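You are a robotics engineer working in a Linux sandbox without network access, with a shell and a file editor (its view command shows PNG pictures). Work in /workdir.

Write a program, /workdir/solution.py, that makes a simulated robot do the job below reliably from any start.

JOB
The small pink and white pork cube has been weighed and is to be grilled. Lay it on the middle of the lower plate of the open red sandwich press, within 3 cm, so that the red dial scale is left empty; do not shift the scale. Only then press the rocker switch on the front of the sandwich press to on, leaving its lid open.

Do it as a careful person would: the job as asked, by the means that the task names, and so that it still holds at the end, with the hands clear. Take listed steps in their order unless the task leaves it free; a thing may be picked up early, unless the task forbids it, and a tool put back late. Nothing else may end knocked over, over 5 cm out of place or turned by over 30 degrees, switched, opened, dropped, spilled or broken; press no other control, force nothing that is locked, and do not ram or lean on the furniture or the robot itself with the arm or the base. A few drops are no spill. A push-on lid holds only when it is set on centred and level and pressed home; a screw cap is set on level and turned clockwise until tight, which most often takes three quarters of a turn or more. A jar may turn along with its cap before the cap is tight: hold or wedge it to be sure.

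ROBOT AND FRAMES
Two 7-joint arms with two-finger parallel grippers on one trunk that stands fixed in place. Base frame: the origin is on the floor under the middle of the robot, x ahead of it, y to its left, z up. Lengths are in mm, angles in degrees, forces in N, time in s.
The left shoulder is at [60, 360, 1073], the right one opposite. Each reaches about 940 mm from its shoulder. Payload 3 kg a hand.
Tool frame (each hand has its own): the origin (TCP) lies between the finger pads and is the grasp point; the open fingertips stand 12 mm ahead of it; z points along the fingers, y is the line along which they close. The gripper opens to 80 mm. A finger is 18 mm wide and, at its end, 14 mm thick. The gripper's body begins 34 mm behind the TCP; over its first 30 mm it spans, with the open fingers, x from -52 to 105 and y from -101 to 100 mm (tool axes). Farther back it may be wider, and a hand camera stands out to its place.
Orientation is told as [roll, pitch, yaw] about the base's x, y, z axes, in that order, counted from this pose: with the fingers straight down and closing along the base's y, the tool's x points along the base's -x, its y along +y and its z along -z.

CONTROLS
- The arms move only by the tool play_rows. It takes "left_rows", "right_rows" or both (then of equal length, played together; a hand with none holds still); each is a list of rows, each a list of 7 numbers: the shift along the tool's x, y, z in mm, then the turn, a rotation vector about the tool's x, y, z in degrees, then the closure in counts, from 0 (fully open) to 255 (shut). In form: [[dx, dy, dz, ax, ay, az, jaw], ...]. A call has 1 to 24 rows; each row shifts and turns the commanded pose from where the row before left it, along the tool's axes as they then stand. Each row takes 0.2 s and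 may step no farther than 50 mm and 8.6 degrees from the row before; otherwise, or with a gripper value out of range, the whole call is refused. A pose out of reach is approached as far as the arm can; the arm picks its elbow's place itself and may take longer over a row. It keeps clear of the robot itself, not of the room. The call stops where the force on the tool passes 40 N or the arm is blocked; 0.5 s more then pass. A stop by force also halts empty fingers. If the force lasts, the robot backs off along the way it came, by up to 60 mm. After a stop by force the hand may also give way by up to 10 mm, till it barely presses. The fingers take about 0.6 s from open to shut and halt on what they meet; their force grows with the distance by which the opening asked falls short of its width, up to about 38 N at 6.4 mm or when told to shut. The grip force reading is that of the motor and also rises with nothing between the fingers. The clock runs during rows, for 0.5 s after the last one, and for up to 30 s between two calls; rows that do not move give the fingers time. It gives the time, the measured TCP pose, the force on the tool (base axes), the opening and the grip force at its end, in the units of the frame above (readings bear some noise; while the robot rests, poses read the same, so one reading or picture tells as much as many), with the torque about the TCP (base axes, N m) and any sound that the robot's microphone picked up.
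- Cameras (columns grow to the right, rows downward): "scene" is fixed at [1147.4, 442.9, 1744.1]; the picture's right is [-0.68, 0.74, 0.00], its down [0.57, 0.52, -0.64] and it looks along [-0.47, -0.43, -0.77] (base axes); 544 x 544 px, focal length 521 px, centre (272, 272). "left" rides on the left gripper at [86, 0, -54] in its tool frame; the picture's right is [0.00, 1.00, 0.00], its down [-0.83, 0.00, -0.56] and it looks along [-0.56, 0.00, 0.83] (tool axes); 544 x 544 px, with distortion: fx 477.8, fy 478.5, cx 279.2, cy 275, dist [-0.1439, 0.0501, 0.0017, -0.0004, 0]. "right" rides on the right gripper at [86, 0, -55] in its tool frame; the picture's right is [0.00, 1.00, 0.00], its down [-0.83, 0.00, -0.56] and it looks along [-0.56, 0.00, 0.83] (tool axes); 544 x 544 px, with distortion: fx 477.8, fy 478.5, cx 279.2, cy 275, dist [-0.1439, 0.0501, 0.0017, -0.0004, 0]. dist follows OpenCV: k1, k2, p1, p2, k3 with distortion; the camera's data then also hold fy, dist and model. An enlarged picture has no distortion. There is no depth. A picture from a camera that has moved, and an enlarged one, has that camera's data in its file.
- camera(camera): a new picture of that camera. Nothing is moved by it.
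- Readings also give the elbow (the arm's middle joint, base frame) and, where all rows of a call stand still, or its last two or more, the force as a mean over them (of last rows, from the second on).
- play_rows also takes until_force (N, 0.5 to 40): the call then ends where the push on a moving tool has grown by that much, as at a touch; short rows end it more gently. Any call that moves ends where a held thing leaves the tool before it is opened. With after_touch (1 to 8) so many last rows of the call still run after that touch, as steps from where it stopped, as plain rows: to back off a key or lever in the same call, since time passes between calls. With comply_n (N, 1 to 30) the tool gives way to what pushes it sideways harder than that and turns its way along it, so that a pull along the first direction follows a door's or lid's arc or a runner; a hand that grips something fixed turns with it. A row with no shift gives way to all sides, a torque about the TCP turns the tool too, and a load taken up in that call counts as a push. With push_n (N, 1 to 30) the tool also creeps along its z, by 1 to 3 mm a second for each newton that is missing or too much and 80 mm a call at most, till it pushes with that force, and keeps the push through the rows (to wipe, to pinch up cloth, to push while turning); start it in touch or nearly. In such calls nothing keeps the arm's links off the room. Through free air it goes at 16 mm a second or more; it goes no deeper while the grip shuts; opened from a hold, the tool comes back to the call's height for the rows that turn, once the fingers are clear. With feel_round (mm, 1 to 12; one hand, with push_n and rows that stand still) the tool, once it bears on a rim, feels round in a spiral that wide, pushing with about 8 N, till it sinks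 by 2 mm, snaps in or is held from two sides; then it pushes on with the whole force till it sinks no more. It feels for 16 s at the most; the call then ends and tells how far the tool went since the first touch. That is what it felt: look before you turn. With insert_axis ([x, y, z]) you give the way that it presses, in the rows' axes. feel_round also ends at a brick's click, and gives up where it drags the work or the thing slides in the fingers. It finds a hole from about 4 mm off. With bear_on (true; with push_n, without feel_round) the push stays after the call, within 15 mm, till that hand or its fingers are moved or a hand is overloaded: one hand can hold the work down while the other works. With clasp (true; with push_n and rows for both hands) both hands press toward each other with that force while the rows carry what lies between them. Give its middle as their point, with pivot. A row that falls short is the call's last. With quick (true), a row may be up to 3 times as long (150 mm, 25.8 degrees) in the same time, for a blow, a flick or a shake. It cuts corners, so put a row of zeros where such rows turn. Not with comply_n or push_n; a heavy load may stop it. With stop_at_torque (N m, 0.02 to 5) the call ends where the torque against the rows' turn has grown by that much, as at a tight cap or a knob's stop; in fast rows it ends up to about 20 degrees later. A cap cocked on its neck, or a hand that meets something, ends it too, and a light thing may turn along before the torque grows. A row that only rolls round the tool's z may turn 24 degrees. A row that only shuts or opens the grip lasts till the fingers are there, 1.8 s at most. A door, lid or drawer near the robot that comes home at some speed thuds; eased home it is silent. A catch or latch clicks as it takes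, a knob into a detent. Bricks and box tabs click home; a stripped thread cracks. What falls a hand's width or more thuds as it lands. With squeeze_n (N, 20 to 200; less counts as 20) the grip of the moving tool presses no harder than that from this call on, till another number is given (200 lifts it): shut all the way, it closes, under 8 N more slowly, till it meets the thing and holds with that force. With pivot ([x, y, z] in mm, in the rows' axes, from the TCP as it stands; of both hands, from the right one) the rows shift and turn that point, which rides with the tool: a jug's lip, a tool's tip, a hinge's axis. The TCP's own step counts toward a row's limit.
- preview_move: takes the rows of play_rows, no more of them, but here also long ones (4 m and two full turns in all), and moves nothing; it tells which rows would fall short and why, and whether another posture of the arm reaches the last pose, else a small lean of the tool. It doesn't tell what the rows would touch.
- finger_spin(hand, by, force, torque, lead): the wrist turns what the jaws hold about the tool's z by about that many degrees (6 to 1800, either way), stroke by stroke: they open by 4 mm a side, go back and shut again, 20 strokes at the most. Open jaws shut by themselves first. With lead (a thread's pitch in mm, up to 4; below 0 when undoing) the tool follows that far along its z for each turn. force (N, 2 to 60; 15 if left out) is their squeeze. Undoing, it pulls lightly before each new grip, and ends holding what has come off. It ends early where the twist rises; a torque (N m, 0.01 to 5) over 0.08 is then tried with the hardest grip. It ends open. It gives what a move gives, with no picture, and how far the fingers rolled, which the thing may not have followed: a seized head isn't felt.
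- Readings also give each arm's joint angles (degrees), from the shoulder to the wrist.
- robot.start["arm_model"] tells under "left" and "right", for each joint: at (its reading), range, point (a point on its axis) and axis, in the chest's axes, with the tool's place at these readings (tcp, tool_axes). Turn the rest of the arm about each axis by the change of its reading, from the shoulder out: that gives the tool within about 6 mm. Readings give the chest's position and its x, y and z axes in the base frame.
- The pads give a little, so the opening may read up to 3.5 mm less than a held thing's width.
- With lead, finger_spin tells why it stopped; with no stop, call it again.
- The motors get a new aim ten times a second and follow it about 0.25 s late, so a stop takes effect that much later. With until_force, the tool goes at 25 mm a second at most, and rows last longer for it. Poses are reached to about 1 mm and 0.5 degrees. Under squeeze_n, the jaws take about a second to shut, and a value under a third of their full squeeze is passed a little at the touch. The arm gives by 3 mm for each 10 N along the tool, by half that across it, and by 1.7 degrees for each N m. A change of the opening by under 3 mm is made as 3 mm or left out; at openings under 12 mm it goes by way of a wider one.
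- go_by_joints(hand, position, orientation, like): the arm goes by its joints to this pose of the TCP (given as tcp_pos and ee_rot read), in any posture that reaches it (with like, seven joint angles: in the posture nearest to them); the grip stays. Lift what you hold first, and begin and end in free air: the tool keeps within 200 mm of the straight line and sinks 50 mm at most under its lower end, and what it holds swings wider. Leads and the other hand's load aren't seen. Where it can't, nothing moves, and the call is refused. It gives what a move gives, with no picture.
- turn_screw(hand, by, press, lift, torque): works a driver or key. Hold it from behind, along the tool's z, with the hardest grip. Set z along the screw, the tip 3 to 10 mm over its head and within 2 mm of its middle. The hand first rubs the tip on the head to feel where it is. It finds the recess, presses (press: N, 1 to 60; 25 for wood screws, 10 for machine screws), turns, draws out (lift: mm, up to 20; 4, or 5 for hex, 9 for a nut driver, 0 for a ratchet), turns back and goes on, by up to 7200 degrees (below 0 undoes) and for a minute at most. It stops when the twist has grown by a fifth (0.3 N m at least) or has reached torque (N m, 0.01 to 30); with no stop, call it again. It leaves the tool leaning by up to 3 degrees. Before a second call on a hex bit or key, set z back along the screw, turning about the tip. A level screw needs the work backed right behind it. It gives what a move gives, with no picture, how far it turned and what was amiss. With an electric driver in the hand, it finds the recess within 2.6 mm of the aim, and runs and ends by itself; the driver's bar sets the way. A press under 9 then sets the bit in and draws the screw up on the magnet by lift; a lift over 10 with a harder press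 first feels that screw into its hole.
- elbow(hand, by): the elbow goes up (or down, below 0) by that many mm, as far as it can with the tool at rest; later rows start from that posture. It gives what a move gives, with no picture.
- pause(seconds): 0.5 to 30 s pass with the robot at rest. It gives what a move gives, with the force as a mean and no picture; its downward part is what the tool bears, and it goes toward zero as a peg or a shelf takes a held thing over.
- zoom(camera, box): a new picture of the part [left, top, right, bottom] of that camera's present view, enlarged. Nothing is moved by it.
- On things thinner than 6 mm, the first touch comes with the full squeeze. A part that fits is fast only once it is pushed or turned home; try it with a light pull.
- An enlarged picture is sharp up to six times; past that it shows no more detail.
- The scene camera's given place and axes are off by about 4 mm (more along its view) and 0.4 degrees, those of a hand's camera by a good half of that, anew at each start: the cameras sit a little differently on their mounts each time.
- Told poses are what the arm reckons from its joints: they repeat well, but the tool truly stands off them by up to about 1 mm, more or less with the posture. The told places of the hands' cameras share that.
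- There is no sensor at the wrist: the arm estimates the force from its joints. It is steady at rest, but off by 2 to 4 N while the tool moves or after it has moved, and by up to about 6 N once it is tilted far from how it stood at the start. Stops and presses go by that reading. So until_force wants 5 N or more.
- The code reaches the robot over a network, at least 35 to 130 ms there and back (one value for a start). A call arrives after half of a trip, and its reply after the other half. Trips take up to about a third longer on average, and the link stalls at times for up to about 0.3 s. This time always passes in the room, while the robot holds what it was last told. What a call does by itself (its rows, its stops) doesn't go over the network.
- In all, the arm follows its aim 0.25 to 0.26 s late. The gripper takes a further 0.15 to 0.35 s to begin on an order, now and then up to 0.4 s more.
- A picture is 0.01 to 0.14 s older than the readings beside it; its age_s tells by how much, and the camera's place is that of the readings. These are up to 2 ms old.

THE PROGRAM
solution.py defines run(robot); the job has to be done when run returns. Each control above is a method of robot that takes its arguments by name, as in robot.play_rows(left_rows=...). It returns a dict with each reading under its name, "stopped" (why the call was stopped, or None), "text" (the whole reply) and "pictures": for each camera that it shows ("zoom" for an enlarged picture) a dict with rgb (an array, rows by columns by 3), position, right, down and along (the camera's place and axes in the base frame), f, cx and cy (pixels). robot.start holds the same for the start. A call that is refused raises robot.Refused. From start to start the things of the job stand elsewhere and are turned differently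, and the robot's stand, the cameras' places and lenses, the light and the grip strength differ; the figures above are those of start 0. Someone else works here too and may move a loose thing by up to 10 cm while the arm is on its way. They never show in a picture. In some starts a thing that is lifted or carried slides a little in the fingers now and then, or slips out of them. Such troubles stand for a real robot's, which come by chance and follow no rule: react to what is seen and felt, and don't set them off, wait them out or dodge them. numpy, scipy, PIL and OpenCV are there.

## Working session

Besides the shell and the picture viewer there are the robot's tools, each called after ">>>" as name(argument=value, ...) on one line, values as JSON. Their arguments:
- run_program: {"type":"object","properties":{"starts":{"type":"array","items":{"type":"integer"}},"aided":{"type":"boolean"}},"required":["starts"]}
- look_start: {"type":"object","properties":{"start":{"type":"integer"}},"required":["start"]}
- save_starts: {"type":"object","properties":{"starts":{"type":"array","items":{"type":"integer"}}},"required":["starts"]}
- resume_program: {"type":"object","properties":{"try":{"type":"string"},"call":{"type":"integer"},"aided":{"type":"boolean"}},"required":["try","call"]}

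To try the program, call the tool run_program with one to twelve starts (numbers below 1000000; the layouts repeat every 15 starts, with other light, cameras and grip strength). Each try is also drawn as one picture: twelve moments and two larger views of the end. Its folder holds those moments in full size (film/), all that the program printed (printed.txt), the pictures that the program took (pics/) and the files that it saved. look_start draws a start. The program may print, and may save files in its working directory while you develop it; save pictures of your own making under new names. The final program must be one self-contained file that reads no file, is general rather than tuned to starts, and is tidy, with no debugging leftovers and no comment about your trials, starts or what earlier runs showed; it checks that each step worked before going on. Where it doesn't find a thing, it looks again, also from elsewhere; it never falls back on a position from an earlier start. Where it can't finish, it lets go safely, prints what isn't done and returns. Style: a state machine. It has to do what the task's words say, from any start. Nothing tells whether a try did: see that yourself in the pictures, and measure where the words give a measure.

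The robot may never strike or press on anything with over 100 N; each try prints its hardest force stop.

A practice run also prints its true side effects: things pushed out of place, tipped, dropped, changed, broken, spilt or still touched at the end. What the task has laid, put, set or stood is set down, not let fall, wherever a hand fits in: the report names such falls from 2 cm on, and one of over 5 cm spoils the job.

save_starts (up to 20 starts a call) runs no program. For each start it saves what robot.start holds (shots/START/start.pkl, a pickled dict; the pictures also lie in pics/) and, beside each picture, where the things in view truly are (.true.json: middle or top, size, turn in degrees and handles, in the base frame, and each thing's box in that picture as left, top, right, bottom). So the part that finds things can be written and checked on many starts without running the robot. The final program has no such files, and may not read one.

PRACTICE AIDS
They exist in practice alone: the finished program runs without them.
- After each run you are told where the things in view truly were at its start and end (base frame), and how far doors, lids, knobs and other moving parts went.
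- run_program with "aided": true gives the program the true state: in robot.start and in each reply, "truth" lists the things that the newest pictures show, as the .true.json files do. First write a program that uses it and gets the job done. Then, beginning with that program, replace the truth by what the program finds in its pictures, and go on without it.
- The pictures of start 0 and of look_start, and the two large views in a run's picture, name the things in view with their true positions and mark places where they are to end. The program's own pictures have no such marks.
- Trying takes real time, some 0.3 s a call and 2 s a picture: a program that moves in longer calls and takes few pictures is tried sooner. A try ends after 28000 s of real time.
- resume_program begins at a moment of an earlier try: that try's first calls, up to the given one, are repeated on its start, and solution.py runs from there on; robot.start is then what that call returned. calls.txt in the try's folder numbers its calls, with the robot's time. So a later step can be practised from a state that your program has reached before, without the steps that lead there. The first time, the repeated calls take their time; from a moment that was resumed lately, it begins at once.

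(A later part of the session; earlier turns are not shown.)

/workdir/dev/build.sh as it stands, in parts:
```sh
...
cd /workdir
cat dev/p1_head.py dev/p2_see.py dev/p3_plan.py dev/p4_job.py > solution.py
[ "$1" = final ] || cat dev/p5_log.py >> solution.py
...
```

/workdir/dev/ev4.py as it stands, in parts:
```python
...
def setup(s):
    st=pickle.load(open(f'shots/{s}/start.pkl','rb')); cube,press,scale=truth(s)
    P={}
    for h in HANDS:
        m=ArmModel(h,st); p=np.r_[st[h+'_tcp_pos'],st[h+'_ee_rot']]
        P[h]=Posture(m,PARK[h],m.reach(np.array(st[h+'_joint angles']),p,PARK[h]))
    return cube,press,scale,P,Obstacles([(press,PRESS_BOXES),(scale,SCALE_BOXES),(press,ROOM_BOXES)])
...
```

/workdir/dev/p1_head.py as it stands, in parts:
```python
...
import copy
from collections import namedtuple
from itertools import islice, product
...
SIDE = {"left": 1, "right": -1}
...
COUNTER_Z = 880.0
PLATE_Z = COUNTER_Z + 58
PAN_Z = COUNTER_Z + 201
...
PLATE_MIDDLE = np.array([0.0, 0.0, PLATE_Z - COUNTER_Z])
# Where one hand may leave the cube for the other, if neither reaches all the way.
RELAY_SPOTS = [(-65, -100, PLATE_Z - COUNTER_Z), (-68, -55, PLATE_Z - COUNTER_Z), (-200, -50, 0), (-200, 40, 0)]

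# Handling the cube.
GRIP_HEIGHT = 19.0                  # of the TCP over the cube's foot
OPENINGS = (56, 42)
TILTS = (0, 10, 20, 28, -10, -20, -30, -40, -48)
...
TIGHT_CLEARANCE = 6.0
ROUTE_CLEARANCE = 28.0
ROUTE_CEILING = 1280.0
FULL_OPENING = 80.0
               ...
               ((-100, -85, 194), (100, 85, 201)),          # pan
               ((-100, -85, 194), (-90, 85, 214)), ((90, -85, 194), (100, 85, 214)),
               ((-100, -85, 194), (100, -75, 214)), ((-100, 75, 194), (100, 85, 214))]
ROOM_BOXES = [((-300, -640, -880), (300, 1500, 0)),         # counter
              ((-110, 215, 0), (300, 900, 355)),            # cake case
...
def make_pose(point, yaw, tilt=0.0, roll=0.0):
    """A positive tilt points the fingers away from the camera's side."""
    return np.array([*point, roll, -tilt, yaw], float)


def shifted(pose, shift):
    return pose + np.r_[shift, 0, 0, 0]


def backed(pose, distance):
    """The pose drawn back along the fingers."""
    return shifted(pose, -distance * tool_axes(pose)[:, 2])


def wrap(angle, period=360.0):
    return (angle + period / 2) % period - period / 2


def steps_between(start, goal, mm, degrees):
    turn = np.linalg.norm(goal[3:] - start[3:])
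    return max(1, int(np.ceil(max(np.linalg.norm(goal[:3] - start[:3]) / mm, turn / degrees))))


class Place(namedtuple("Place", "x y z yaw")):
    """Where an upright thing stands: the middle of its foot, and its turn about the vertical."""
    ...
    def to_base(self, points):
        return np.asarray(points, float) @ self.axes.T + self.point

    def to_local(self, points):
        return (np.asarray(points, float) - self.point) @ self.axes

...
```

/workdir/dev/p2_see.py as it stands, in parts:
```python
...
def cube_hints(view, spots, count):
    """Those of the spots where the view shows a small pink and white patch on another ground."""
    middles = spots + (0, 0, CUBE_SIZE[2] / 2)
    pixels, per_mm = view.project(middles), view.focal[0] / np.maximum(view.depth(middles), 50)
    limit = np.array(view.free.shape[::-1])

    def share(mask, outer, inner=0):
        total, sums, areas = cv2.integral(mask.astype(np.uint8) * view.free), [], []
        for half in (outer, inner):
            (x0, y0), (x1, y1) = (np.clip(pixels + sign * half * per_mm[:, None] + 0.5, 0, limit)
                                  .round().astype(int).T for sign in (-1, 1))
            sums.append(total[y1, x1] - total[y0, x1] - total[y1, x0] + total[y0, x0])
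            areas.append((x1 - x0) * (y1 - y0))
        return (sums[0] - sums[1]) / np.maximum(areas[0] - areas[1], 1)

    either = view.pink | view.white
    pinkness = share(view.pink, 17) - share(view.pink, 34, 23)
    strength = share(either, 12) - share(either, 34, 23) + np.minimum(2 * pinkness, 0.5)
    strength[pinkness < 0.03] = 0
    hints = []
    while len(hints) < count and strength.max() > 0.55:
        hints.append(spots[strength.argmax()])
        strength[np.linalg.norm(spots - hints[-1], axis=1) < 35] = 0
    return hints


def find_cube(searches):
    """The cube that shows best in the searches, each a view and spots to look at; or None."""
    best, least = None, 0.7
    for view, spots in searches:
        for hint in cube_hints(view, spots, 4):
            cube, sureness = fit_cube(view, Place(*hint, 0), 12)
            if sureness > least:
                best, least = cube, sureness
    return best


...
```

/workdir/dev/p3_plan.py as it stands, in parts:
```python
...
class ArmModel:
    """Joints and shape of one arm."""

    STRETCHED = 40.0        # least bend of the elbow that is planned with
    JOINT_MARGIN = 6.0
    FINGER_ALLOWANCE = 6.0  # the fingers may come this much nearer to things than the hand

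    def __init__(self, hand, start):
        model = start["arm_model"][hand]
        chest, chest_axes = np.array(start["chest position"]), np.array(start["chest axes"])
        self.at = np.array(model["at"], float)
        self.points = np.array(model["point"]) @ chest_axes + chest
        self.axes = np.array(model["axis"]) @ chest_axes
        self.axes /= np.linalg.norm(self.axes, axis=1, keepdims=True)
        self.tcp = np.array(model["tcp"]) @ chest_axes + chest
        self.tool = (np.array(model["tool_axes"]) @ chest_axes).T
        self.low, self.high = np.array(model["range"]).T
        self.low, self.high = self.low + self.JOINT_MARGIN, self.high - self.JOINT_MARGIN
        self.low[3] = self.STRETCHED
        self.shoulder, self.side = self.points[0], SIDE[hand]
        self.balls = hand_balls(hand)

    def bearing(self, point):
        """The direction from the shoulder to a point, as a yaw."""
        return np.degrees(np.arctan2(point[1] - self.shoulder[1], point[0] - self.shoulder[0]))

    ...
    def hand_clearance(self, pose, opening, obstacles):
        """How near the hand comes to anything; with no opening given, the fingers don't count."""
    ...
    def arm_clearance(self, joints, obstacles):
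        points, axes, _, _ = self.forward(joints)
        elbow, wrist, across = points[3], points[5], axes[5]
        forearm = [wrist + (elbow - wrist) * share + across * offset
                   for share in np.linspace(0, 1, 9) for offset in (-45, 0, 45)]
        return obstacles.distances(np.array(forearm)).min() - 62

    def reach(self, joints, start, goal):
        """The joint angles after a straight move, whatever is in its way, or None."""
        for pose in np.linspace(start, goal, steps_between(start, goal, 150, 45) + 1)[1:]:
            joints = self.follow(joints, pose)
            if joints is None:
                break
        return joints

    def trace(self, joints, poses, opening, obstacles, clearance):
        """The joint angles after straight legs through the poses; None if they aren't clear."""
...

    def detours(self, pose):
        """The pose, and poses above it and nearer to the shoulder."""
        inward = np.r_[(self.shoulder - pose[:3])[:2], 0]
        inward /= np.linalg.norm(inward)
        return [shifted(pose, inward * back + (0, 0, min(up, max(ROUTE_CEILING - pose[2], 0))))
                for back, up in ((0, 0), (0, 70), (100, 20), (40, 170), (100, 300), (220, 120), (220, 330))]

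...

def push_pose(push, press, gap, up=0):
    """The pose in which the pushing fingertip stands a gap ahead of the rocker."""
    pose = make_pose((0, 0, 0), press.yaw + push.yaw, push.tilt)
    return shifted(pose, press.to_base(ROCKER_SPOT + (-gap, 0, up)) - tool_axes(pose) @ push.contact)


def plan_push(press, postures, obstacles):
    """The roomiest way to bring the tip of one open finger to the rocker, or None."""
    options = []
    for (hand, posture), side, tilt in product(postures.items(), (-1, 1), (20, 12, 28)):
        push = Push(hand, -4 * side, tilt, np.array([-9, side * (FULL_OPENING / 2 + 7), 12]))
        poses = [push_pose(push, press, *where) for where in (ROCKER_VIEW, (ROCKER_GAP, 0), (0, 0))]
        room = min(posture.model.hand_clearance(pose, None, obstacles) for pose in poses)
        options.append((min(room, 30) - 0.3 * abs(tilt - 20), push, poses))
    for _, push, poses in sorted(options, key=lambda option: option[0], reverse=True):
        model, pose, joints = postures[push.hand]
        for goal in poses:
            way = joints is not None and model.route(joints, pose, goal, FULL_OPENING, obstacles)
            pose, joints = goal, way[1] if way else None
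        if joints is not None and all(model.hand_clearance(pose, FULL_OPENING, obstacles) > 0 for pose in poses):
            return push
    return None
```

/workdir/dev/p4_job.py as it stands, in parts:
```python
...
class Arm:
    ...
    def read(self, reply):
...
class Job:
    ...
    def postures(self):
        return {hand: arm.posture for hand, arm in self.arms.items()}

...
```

View /workdir/dev/v.jpg

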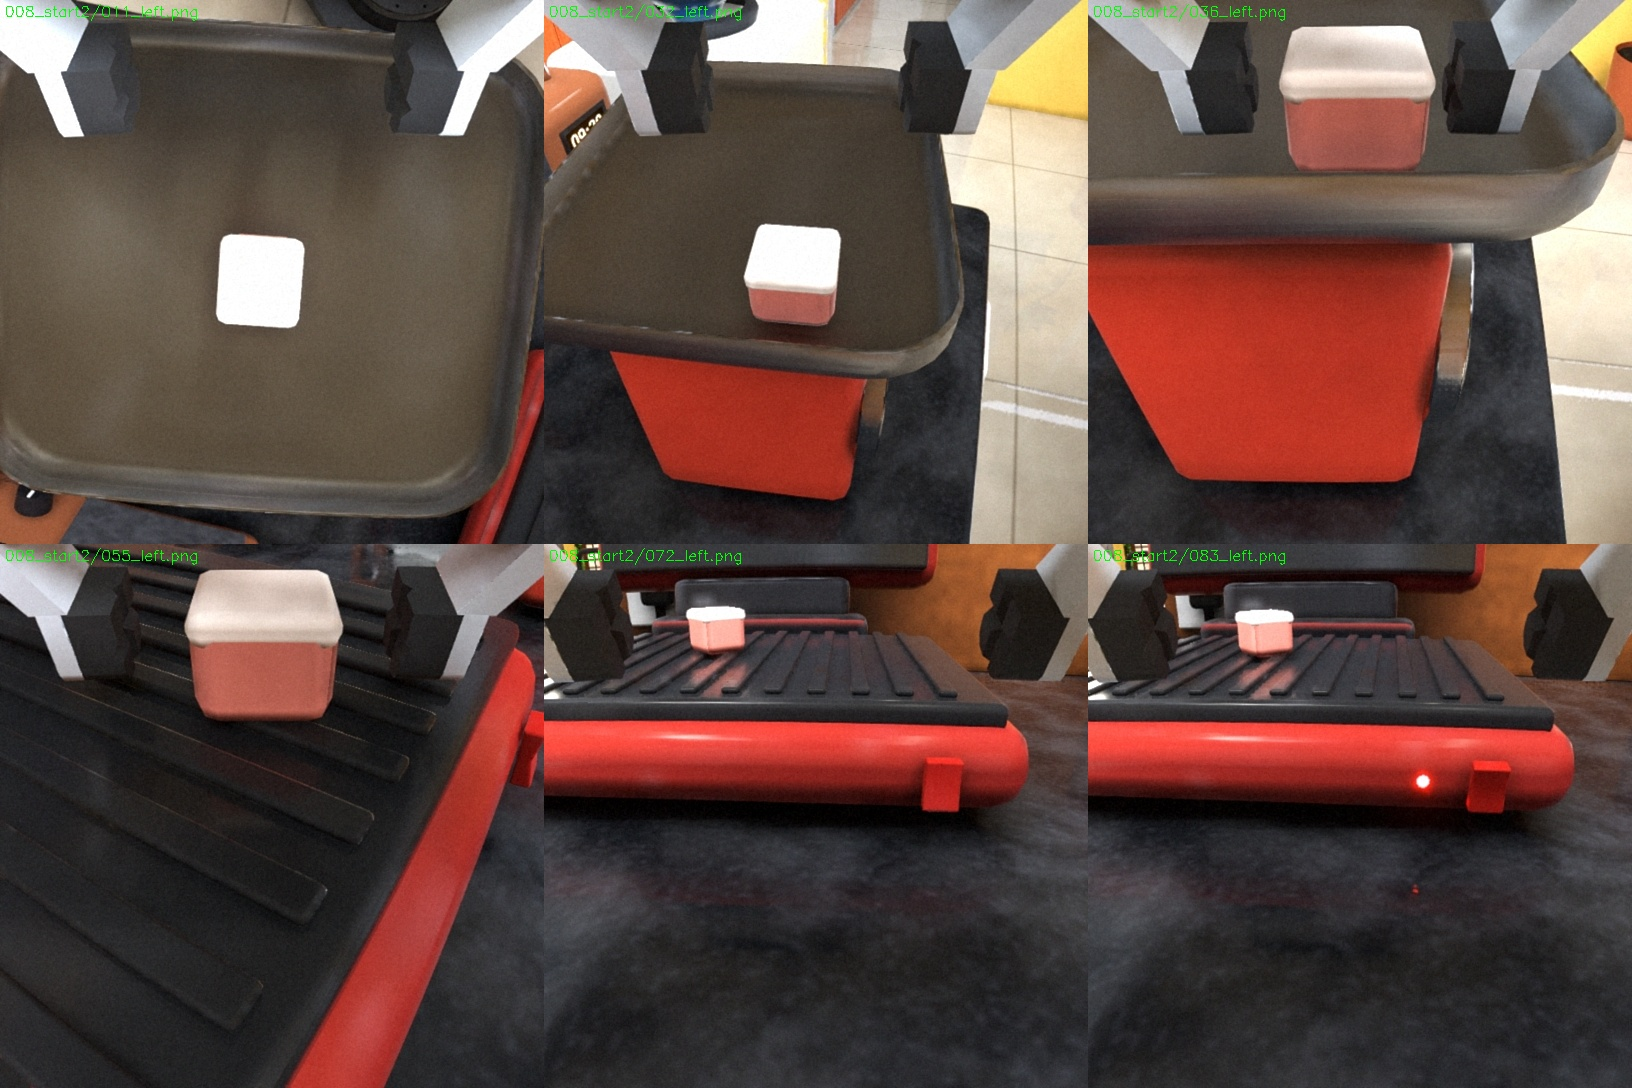

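```bash
cd /workdir; python3 - <<'EOF'
s=open('dev/p1_head.py').read()
a=s.index("               ((-100, -85, 194), (-90, 85, 214))"); b=s.index("ROOM_BOXES")
s=s[:a]+'''               ((-100, -85, 194), (-94, 85, 213)), ((94, -85, 194), (100, 85, 213)),
               ((-100, -85, 194), (100, -79, 213)), ((-100, 79, 194), (100, 85, 213))]
'''+s[b:]
a=s.index("GRIP_HEIGHT"); b=s.index("ROUTE_CLEARANCE")
s=s[:a]+'''# Grips, the best first: (fingertips' height over the cube's foot, opening, turn off its faces, cost).
# The high ones clear the pan's rim; the turned ones square the cube up as they close.
GRIP_STYLES = [(5, 56, 0, 0), (5, 46, 0, 10), (5, 38, 0, 25), (13, 50, 0, 35),
               (5, 56, 22, 45), (5, 56, -22, 45), (13, 56, 22, 70), (13, 56, -22, 70)]
TILTS = (0, 10, 20, 28, -10, -20, -30, -40, -48)
STAND_OFF = 70.0                    # from here the hand's camera looks straight at the cube
TIGHT_CLEARANCE = 6.0
'''+s[b:]
s=s.replace("# Handling the cube.\n# Grips","# Grips")
open('dev/p1_head.py','w').write(s)

s=open('dev/p2_see.py').read()
s=s.replace("    strength[pinkness < 0.03] = 0\n","")
s=s.replace("show a small pink and white patch","show a small pink or white patch").replace("shows a small pink and white patch","shows a small pink or white patch")
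s=s.replace("cube_hints(view, spots, 4)","cube_hints(view, spots, 5)")
open('dev/p2_see.py','w').write(s)

s=open('dev/p3_plan.py').read()
s=s.replace("STRETCHED = 40.0 ","STRETCHED = 38.0 ")
a=s.index("    def detours(self"); b=s.index("def push_pose(")
s=s[:a]+'''    def detours(self, pose, other):
        """Corners for a way between two poses: at the first, toward the other, above or drawn in."""
        inward = np.r_[(self.shoulder - pose[:3])[:2], 0]
        inward /= np.linalg.norm(inward)
        corners = [shifted(pose, inward * back + (0, 0, min(up, max(ROUTE_CEILING - pose[2], 0))))
                   for back, up in ((0, 0), (0, 70), (100, 20), (40, 170), (100, 300), (220, 120), (220, 330))]
        if pose[2] > other[2]:
            for share in (0.4, 0.6, 0.8, 1.0):
                corners.append(pose + share * (other - pose))
                corners[-1][2] = pose[2] + 10
        return corners

    def route(self, joints, start, goal, opening, obstacles):
        """The shortest clear way to a pose: its corners and the last joint angles, or None."""
        def length(poses):
            return sum(steps_between(a, b, 1, 1) for a, b in zip(poses, poses[1:]))

        ways = sorted(([start, first, second, goal] for first in self.detours(start, goal)
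                       for second in self.detours(goal, start)), key=length)
        ends = min(self.hand_clearance(pose, opening, obstacles) for pose in (start, goal)) - 1
        for clearance in sorted({min(ends, ROUTE_CLEARANCE), min(ends, ROUTE_CLEARANCE / 2)}, reverse=True):
            for poses in ways:
                last = self.trace(joints, poses, opening, obstacles, clearance)
                if last is not None:
                    return poses[1:], last
        return None

    def can_visit(self, posture, stages, opening, obstacles, clearance):
        """Whether the arm finds a way to each stage, and can go straight through the stage's poses."""
        pose, joints = posture.pose, posture.joints
        for poses in stages:
            way = self.route(joints, pose, poses[0], opening, obstacles)
            joints = way and self.trace(way[1], poses, opening, obstacles, clearance)
            if joints is None:
                return False
            pose = poses[-1]
        return True


Posture = namedtuple("Posture", "model pose joints")
Grip = namedtuple("Grip", "pose opening cost")
Transfer = namedtuple("Transfer", "hand opening pick place")
Push = namedtuple("Push", "hand yaw tilt contact")


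def raised(pose):
    """The pose in which a gripped cube is well off its ground."""
    return shifted(backed(pose, 25), (0, 0, 18))


def grip_at(cube, tilt, posture, obstacles, styles):
    """The best grip of the styles along the cube's yaw; None if too tight or out of reach."""
    model = posture.model
    tips_below_tcp = 12 * np.cos(np.radians(tilt)) + 9 * abs(np.sin(np.radians(tilt)))
    for height, opening, turn, cost in styles:
        pose = make_pose(cube.point + (0, 0, height + tips_below_tcp), cube.yaw + turn, tilt)
        room = model.hand_clearance(pose, None, obstacles)
        if min(room, model.hand_clearance(pose, opening, obstacles)) < TIGHT_CLEARANCE:
            continue
        joints = model.reach(posture.joints, posture.pose, shifted(pose, (0, 0, 10)))
        if joints is None or model.arm_clearance(joints, obstacles) < TIGHT_CLEARANCE:
            return None
        slack = np.minimum(joints - model.low, model.high - joints)
        if slack.min() < 8:
            return None
        return Grip(pose, opening, cost + abs(tilt) / 2 + 2 * max(16 - room, 0) + np.maximum(25 - slack, 0).sum())
    return None


def grips_at(cube, yaws, tilt, posture, obstacles, styles):
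    grips = (grip_at(cube._replace(yaw=yaw), tilt, posture, obstacles, styles) for yaw in yaws)
    return [grip for grip in grips if grip]


def can_transfer(transfer, posture, obstacles, clearance):
    _, opening, pick, place = transfer
    stages = ([backed(pick, STAND_OFF), pick, raised(pick)], [raised(place), place, backed(place, STAND_OFF)])
    return posture.model.can_visit(posture, stages, opening, obstacles, clearance)


def transfers(cube, point, postures, obstacles):
    """Ways for one hand to take the cube and lay it at a point, the easiest first.

    The hand keeps its tilt from pick to place, so that the cube stays level.
    """
    options = []
    for (hand, posture), tilt in product(postures.items(), TILTS):
        model = posture.model
        middle = model.bearing(cube.point) - 45 * model.side        # of the yaws that the wrist allows
        yaws = middle + wrap(cube.yaw + np.arange(0, 360, 90) - middle)
        picks = grips_at(cube, yaws, tilt, posture, obstacles, GRIP_STYLES)
        yaws = model.bearing(point) - model.side * np.arange(-60, 220, 20)
        places = picks and grips_at(Place(*point, 0), yaws, tilt, posture, obstacles, GRIP_STYLES[:1])
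        for pick, place in product(picks, places):
            turning = abs(pick.pose[5] - posture.pose[5]) + 2 * abs(place.pose[5] - pick.pose[5])
            laid = np.r_[point + pick.pose[:3] - cube.point, place.pose[3:]]
            options.append((pick.cost + place.cost + turning / 20, Transfer(hand, pick.opening, pick.pose, laid)))
    options.sort(key=lambda option: option[0])
    return (transfer for _, transfer in options[:20]
            if can_transfer(transfer, postures[transfer.hand], obstacles, TIGHT_CLEARANCE - 1))


def plan_transfer(cube, press, postures, obstacles):
    """A transfer to the plate's middle, or else to a spot from which one can follow; or None."""
    middle = press.to_base(PLATE_MIDDLE)
    for transfer in transfers(cube, middle, postures, obstacles):
        return transfer
    for spot in press.to_base(RELAY_SPOTS):
        for transfer in islice(transfers(cube, spot, postures, obstacles), 3):
            if any(transfers(Place(*spot, transfer.place[5]), middle, postures, obstacles)):
                return transfer
    return None


'''+s[b:]
a=s.index("    for _, push, poses in sorted(options")
s=s[:a]+'''    for _, push, poses in sorted(options, key=lambda option: option[0], reverse=True):
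        posture = postures[push.hand]
        if posture.model.can_visit(posture, (poses[:1], poses[1:]), FULL_OPENING, obstacles, 0):
            return push
    return None
'''
open('dev/p3_plan.py','w').write(s)
EOF
cat > dev/ev6.py <<'EOF'
exec(open('dev/ev4.py').read().split("\nif __name__")[0])
np.set_printoptions(suppress=True,precision=0,linewidth=200)
rng=np.random.default_rng(int(sys.argv[1]))
def short(T,press,cube): return T and f"{T.hand[0]}{T.opening} h{T.pick[2]-cube.z:.0f} t{-T.pick[4]:.0f} y{T.pick[5]:.0f}>{T.place[5]:.0f} {press.to_local(T.place[:3])[:2]}"
for s in range(15):
    cube,press,scale,P,obs=setup(s); out=[]
    for k in range(4):
        off=np.zeros(2) if k==0 else np.clip(rng.normal(size=2)*70,(-76,-61),(76,61))
        c=Place(*scale.to_base([*off,201]),cube.yaw)
        t0=time.time(); T=plan_transfer(c,press,P,obs)
        out.append(f"{off} {time.time()-t0:.0f}s {short(T,press,c)}")
    print(s,' | '.join(out),flush=True)
EOF
python3 dev/ev6.py 0
```

```text
0 [0. 0.] 3s r56 h20 t28 y-36>28 [ -65. -100.] | [ 9. -9.] 3s r56 h20 t-30 y144>208 [ -65. -100.] | [45.  7.] 2s r56 h20 t28 y54>28 [ -65. -100.] | [-37.  25.] 3s r56 h20 t28 y54>28 [ -65. -100.]
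1 [0. 0.] 1s l56 h20 t28 y-21>-15 [0. 0.] | [76. 61.] 1s l50 h28 t28 y-21>-15 [0. 0.] | [-49. -61.] 1s l46 h20 t-48 y-201>-195 [0. 0.] | [-44.   3.] 1s l56 h20 t28 y-21>-15 [0. 0.]
2 [0. 0.] 1s l56 h20 t-40 y-170>-172 [0. 0.] | [-76. -15.] 2s l56 h19 t20 y-80>-72 [0. 0.] | [-76. -51.] 2s l50 h26 t10 y10>8 [0. 0.] | [-38. -22.] 1s l56 h19 t20 y-80>-72 [0. 0.]
3 [0. 0.] 8s r56 h20 t-40 y182>170 [-68. -55.] | [29. 61.] 5s r56 h20 t-40 y182>170 [-68. -55.] | [-9. 61.] 4s r56 h20 t-40 y182>170 [-68. -55.] | [-47.  25.] 1s l56 h20 t-40 y-178>-175 [0. 0.]
4 [0. 0.] 1s l56 h20 t-48 y-196>-192 [0. 0.] | [63.  7.] 11s r56 h20 t-40 y164>158 [-200.  -50.] | [-52. -61.] 1s l50 h28 t-40 y-196>-192 [-0.  0.] | [-32.  15.] 1s l56 h20 t-30 y-196>-192 [0. 0.]
5 [0. 0.] 1s l56 h20 t-30 y-224>-199 [0. 0.] | [-71. -15.] 3s r56 h20 t-40 y46>190 [-0.  0.] | [-11.  38.] 1s l56 h20 t28 y-44>-39 [-0.  0.] | [15. 25.] 1s l56 h20 t28 y-44>-39 [-0.  0.]
6 [0. 0.] 1s l56 h20 t-30 y-206>-192 [0. 0.] | [-46.  -9.] 1s l56 h20 t-40 y-206>-192 [0. 0.] | [55. 61.] 1s l50 h27 t20 y-26>-32 [0. 0.] | [-76.  61.] 4s r50 h28 t-48 y154>152 [ -65. -100.]
7 [0. 0.] 6s r56 h19 t20 y-6>-31 [ -65. -100.] | [76. 55.] 3s r50 h28 t-40 y174>169 [ -65. -100.] | [ 19. -22.] 6s r56 h19 t20 y-6>-31 [ -65. -100.] | [76. 61.] 3s r50 h28 t-40 y174>169 [ -65. -100.]
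8 [0. 0.] 3s r56 h20 t28 y43>8 [ -65. -100.] | [76. 61.] 3s None | [ 25. -61.] 3s r56 h20 t28 y43>8 [ -65. -100.] | [-0. 46.] 2s r56 h20 t28 y43>8 [ -65. -100.]
9 [0. 0.] 1s l56 h19 t20 y0>8 [0. 0.] | [-76.  28.] 1s l56 h18 t10 y0>8 [0. 0.] | [30. 49.] 1s l56 h19 t20 y-90>-72 [0. 0.] | [-76. -46.] 1s l50 h26 t10 y0>8 [0. 0.]
10 [0. 0.] 1s l56 h20 t-30 y-199>-196 [0. 0.] | [-31. -61.] 1s l50 h28 t28 y-19>-16 [0. 0.] | [ 76. -35.] 10s r46 h20 t-30 y161>152 [-68. -55.] | [ 23. -18.] 1s l56 h20 t-40 y-199>-196 [0. 0.]
11 [0. 0.] 1s l56 h19 t20 y-73>-56 [0. 0.] | [76. 61.] 3s r50 h26 t10 y17>9 [ -65. -100.] | [ 44. -61.] 6s l50 h28 t28 y-73>-56 [0. 0.] | [ 4. 48.] 4s l50 h28 t28 y-73>-56 [0. 0.]
12 [0. 0.] 1s l56 h20 t-40 y-199>-196 [0. 0.] | [ 70. -43.] 1s l50 h27 t20 y-19>-16 [0. 0.] | [ 76. -61.] 1s l50 h26 t10 y-19>-16 [0. 0.] | [-46.  61.] 24s r56 h20 t-48 y-109>149 [ -65. -100.]
13 [0. 0.] 1s l56 h20 t28 y-70>-32 [0. 0.] | [ 3. 61.] 6s r56 h18 t-10 y110>158 [-200.  -50.] | [ 13. -44.] 2s l56 h20 t28 y-70>-32 [0. 0.] | [-26. -61.] 1s l56 h20 t28 y-70>-32 [0. 0.]
14 [0. 0.] 1s l56 h20 t-40 y-198>-196 [0. 0.] | [-76.  44.] 1s l50 h28 t-40 y-198>-196 [0. 0.] | [41. 61.] 2s l56 h19 t20 y-18>-16 [-0.  0.] | [-53.  61.] 1s l38 h20 t28 y-18>-16 [0. 0.]
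```

```bash
cd /workdir; cat > dev/t.py <<'EOF'
exec(open('dev/ev4.py').read().split("\nif __name__")[0])
np.set_printoptions(suppress=True,precision=0,linewidth=200)
cube,press,scale,P,obs=setup(8)
c=Place(*scale.to_base([76,61,201]),cube.yaw); print(c)
po=P['right']; m=po.model
for yaw in (-47,43,133,223):
    for t in (20,28,35,-30,-40,-48,-55):
        p=make_pose(c.point+(0,0,28),yaw,t); lo=m.low.copy(); hi=m.high.copy(); m.low=lo-100; m.high=hi+100
        print(yaw,t,m.reach(po.joints,po.pose,p),round(m.hand_clearance(p,None,obs))); m.low=lo; m.high=hi
print(m.low,m.high)
EOF
python3 dev/t.py
```

```text
Place(x=np.float64(940.4444511635193), y=np.float64(-200.98098135924454), z=np.float64(1081.0), yaw=-137.0)
-47 20 None 28
-47 28 None 13
-47 35 None 0
-47 -30 None 26
-47 -40 None 14
-47 -48 None 5
-47 -55 None -3
43 20 None 28
43 28 None 13
43 35 None 0
43 -30 None 26
43 -40 None 14
43 -48 None 5
43 -55 None -4
133 20 None 26
133 28 None 11
133 35 None -2
133 -30 None 28
133 -40 None 16
133 -48 None 7
133 -55 None -1
223 20 None 33
223 28 None 24
223 35 None 19
223 -30 None 28
223 -40 None 16
223 -48 [  -3.   56.   22.   46.   15.   42. -228.] 7
223 -55 [ -11.   56.   36.   54.   11.   32. -231.] -1
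[-158.  -93. -158.   38. -158.  -27. -203.] [158.  93. 158. 168. 158. 173. 113.]
```

```bash
cd /workdir; python3 - <<'EOF'
s=open('dev/p1_head.py').read()
a=s.index("# Grips, the best"); b=s.index("STAND_OFF")
s=s[:a]+'''# Grips, the best first: (fingertips' height over the cube's foot, opening, cost).
# The high one clears the pan's rim.
GRIP_STYLES = [(5, 56, 0), (5, 46, 10), (5, 38, 25), (13, 52, 35)]
SKEWS = (0, 22, -22)                # off the cube's faces; the fingers square it up as they close
TILTS = (0, 10, 20, 28, 36, -10, -20, -30, -40, -48, -56)
'''+s[b:]
a=s.index("# Where one hand may"); b=s.index("# Grips, the best")
s=s[:a]+'''# Where one hand may leave the cube for the other, if neither reaches all the way.
RELAY_ON_PLATE = [(-70, -108, PLATE_Z - COUNTER_Z), (-72, -55, PLATE_Z - COUNTER_Z)]
RELAY_ON_PAN = [(x, y, PAN_Z - COUNTER_Z) for x, y in ((0, 0), (45, 30), (45, -30), (-45, 30), (-45, -30))]
RELAY_ON_COUNTER = [(-200, -50, 0), (-200, 40, 0)]

'''+s[b:]
open('dev/p1_head.py','w').write(s)

s=open('dev/p3_plan.py').read()
a=s.index("def grip_at("); b=s.index("def push_pose(")
s=s[:a]+'''def grip_at(point, yaw, tilt, styles, posture, obstacles):
    """The best of the styles to grip a cube with its foot at a point; None if too tight or too far."""
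    model = posture.model
    tips_below_tcp = 12 * np.cos(np.radians(tilt)) + 9 * abs(np.sin(np.radians(tilt)))
    for height, opening, cost in styles:
        pose = make_pose(point + (0, 0, height + tips_below_tcp), yaw, tilt)
        if model.hand_clearance(pose, opening, obstacles) >= TIGHT_CLEARANCE:
            break
    else:
        return None
    joints = model.reach(posture.joints, posture.pose, shifted(pose, (0, 0, 10)))
    if joints is None or model.arm_clearance(joints, obstacles) < TIGHT_CLEARANCE:
        return None
    slack = np.minimum(joints - model.low, model.high - joints)
    cramp = 2 * max(16 - model.hand_clearance(pose, None, obstacles), 0) + np.maximum(25 - slack, 0).sum()
    return Grip(pose, opening, cost + abs(tilt) / 2 + cramp) if slack.min() > 6 else None


def picks_of(cube, postures, obstacles):
    """The grips with which the cube can be taken, by hand and tilt."""
    picks = defaultdict(list)
    for (hand, posture), tilt, skew, quarter in product(postures.items(), TILTS, SKEWS, range(0, 360, 90)):
        middle = posture.model.bearing(cube.point) - 45 * SIDE[hand]        # of the wrist's range
        styles = [style for style in GRIP_STYLES if skew == 0 or style[1] > 50]
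        yaw = middle + wrap(cube.yaw + quarter + skew - middle)
        grip = grip_at(cube.point, yaw, tilt, styles, posture, obstacles)
        if grip:
            turning = abs(yaw - posture.pose[5])
            picks[hand, tilt].append(grip._replace(cost=grip.cost + 2.5 * abs(skew) + turning / 20))
    return picks


def can_transfer(transfer, posture, obstacles, clearance):
    _, opening, pick, place = transfer
    stages = ([backed(pick, STAND_OFF), pick, raised(pick)], [raised(place), place, backed(place, STAND_OFF)])
    return posture.model.can_visit(posture, stages, opening, obstacles, clearance)


def transfers(cube, picks, point, postures, obstacles):
    """Ways for one hand to take the cube and lay it at a point, the easiest first.

    The hand keeps its tilt from pick to place, so that the cube stays level.
    """
    options = []
    for (hand, tilt), grips in picks.items():
        posture = postures[hand]
        places = (grip_at(point, yaw, tilt, GRIP_STYLES[:1], posture, obstacles)
                  for yaw in posture.model.bearing(point) - SIDE[hand] * np.arange(-60, 220, 20))
        for pick, place in product(grips, filter(None, places)):
            cost = pick.cost + place.cost + abs(place.pose[5] - pick.pose[5]) / 10
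            laid = np.r_[point + pick.pose[:3] - cube.point, place.pose[3:]]
            options.append((cost, Transfer(hand, pick.opening, pick.pose, laid)))
    options.sort(key=lambda option: option[0])
    return (transfer for _, transfer in options[:20]
            if can_transfer(transfer, postures[transfer.hand], obstacles, TIGHT_CLEARANCE - 1))


def plan_transfer(cube, scale, press, postures, obstacles):
    """A transfer to the plate's middle, or else to a spot from which one can follow; or None."""
    def to_middle(cube, picks):
        return next(transfers(cube, picks, press.to_base(PLATE_MIDDLE), postures, obstacles), None)

    picks = picks_of(cube, postures, obstacles)
    direct = to_middle(cube, picks)
    if direct:
        return direct
    for spot in (*press.to_base(RELAY_ON_PLATE), *scale.to_base(RELAY_ON_PAN), *press.to_base(RELAY_ON_COUNTER)):
        for transfer in islice(transfers(cube, picks, spot, postures, obstacles), 2):
            left_there = Place(*spot, transfer.place[5])
            if to_middle(left_there, picks_of(left_there, postures, obstacles)):
                return transfer
    return None


'''+s[b:]
s=s.replace("self.shoulder, self.side = self.points[0], SIDE[hand]","self.shoulder = self.points[0]")
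open('dev/p3_plan.py','w').write(s)
s=open('dev/p1_head.py').read()
s=s.replace("from collections import namedtuple","from collections import defaultdict, namedtuple")
open('dev/p1_head.py','w').write(s)
EOF
sed -i 's/plan_transfer(c,press/plan_transfer(c,scale,press/' dev/ev6.py
cat > dev/ev7.py <<'EOF'
exec(open('dev/ev4.py').read().split("\nif __name__")[0])
rng=np.random.default_rng(0)
for s in map(int,sys.argv[1:]):
    cube,press,scale,P,obs=setup(s); print('layout',s,'rows: x from far to near; cols: y left to right')
    ys=np.arange(press.y-100,scale.y-60,-20)
    for x in np.arange(max(press.x,scale.x)+20,min(press.x-160,scale.x-100),-25):
        row=''
        for y in ys:
            c=Place(x,y,COUNTER_Z,rng.uniform(0,90))
            l=press.to_local(c.point); k=scale.to_local(c.point)
            if abs(l[0])<128 and abs(l[1])<163: row+='P'
            elif abs(k[0])<93 and abs(k[1])<80: row+='S'
            else:
                pk=picks_of(c,P,obs); row+='.' if pk else 'X'
        print(int(x),row,flush=True)
EOF
(python3 dev/ev7.py 0 1 12 > /tmp/a.txt &  python3 dev/ev6.py 0 | cut -c1-260; wait; cat /tmp/a.txt)
```

```text
0 [0. 0.] 4s r56 h20 t28 y-36>7 [ -70. -108.] | [ 9. -9.] 3s r56 h20 t-30 y144>187 [ -70. -108.] | [45.  7.] 4s r56 h20 t28 y54>27 [ -70. -108.] | [-37.  25.] 4s r56 h20 t28 y54>27 [ -70. -108.]
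1 [0. 0.] 2s l56 h20 t28 y-21>-15 [0. 0.] | [76. 61.] 2s l52 h28 t28 y-21>-15 [0. 0.] | [-49. -61.] 2s l46 h20 t-48 y-201>-195 [0. 0.] | [-44.   3.] 2s l56 h20 t28 y-21>-15 [0. 0.]
2 [0. 0.] 2s l56 h20 t-40 y-170>-172 [0. 0.] | [-76. -15.] 2s l56 h19 t20 y-80>-72 [0. 0.] | [-76. -51.] 2s l52 h26 t10 y10>8 [0. 0.] | [-38. -22.] 2s l56 h19 t20 y-80>-72 [0. 0.]
3 [0. 0.] 1s l56 h20 t-40 y-200>-195 [0. 0.] | [29. 61.] 3s r56 h20 t-48 y182>147 [ -70. -108.] | [-9. 61.] 3s r56 h20 t-48 y182>147 [ -70. -108.] | [-47.  25.] 2s l56 h20 t-40 y-178>-175 [0. 0.]
4 [0. 0.] 1s l56 h20 t-48 y-196>-192 [0. 0.] | [63.  7.] 5s r52 h27 t-56 y164>170 [ -70. -108.] | [-52. -61.] 2s l52 h28 t-40 y-196>-192 [-0.  0.] | [-32.  15.] 2s l56 h20 t-30 y-196>-192 [0. 0.]
5 [0. 0.] 2s l56 h20 t-30 y-224>-199 [0. 0.] | [-71. -15.] 4s r56 h20 t-40 y46>190 [-0.  0.] | [-11.  38.] 2s l56 h20 t28 y-44>-39 [-0.  0.] | [15. 25.] 2s l56 h20 t28 y-44>-39 [-0.  0.]
6 [0. 0.] 2s l56 h20 t-30 y-206>-192 [0. 0.] | [-46.  -9.] 1s l56 h20 t-40 y-206>-192 [0. 0.] | [55. 61.] 2s l52 h27 t20 y-26>-32 [0. 0.] | [-76.  61.] 4s r52 h28 t-48 y154>152 [ -70. -108.]
7 [0. 0.] 3s r56 h19 t20 y-6>-31 [ -70. -108.] | [76. 55.] 3s r52 h28 t-40 y174>169 [ -70. -108.] | [ 19. -22.] 3s r56 h19 t20 y-6>-31 [ -70. -108.] | [76. 61.] 3s r52 h28 t-40 y174>169 [ -70. -108.]
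8 [0. 0.] 3s r56 h20 t28 y43>7 [ -70. -108.] | [76. 61.] 3s r52 h28 t-48 y201>187 [ -70. -108.] | [ 25. -61.] 3s r56 h20 t36 y43>7 [ -70. -108.] | [-0. 46.] 3s r56 h20 t28 y43>7 [ -70. -108.]
9 [0. 0.] 2s l56 h19 t20 y0>8 [0. 0.] | [-76.  28.] 2s l56 h18 t10 y0>8 [0. 0.] | [30. 49.] 2s l56 h19 t20 y-90>-72 [0. 0.] | [-76. -46.] 2s l52 h26 t10 y0>8 [0. 0.]
10 [0. 0.] 1s l56 h20 t-30 y-199>-196 [0. 0.] | [-31. -61.] 2s l52 h28 t28 y-19>-16 [0. 0.] | [ 76. -35.] 5s r46 h20 t28 y-19>-28 [-72. -55.] | [ 23. -18.] 1s l56 h20 t-40 y-199>-196 [0. 0.]
11 [0. 0.] 2s l56 h19 t20 y-73>-56 [0. 0.] | [76. 61.] 2s l52 h28 t-48 y-231>-196 [0. 0.] | [ 44. -61.] 6s l52 h28 t28 y-73>-56 [0. 0.] | [ 4. 48.] 5s l52 h28 t28 y-73>-56 [0. 0.]
12 [0. 0.] 1s l56 h20 t-40 y-199>-196 [0. 0.] | [ 70. -43.] 2s l52 h27 t20 y-19>-16 [0. 0.] | [ 76. -61.] 2s l52 h26 t10 y-19>-16 [0. 0.] | [-46.  61.] 4s r56 h20 t28 y71>-8 [-72. -55.]
13 [0. 0.] 1s l56 h20 t28 y-70>-32 [0. 0.] | [ 3. 61.] 1s l52 h28 t28 y-48>-32 [-0.  0.] | [ 13. -44.] 2s l56 h20 t28 y-70>-32 [0. 0.] | [-26. -61.] 2s l56 h20 t28 y-70>-32 [0. 0.]
14 [0. 0.] 1s l56 h20 t-40 y-198>-196 [0. 0.] | [-76.  44.] 2s l52 h28 t-40 y-198>-196 [0. 0.] | [41. 61.] 2s l56 h19 t20 y-18>-16 [-0.  0.] | [-53.  61.] 2s l38 h20 t28 y-18>-16 [0. 0.]
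layout 0 rows: x from far to near; cols: y left to right
909 PPPPXXXXXXXSSSSSX
884 PPPPXXXXXXSSSSSSS
859 PPPPXXXXXSSSSSSSS
834 PPPPXXXXSSSSSSSSS
809 PPPPXXXXXXSSSSSSS
784 PPPP......XSSSSSS
759 XX..........XSSSS
734 ..............XSX
layout 1 rows: x from far to near; cols: y left to right
909 PPPPXXXXXXXXXX
884 PPPPXXXXXXXXXX
859 PPPPXXXXXXXXXX
834 PPPPXXXXXXXXXX
809 PPPPXXXXXXXXXX
784 PPPPXXXSSSXXXX
759 XXXXXXXSSSSSSX
734 ..XXXXSSSSSSSS
709 ...XXXSSSSSSSS
684 .....SSSSSSSSS
659 ....XSSSSSSSSS
634 .....XXSSSSSSS
609 .........XSSSS
layout 12 rows: x from far to near; cols: y left to right
859 PPPPXXXSSXXXX
834 PPPPXXXSSSSSS
809 PPPPXXSSSSSSS
784 PPPPXXSSSSSSS
759 PPPPXXSSSSSSS
734 PPPPXSSSSSSSS
709 XXXXXSSSSSSSS
684 ....XXSSSSSSS
659 .......XXXSSX
```

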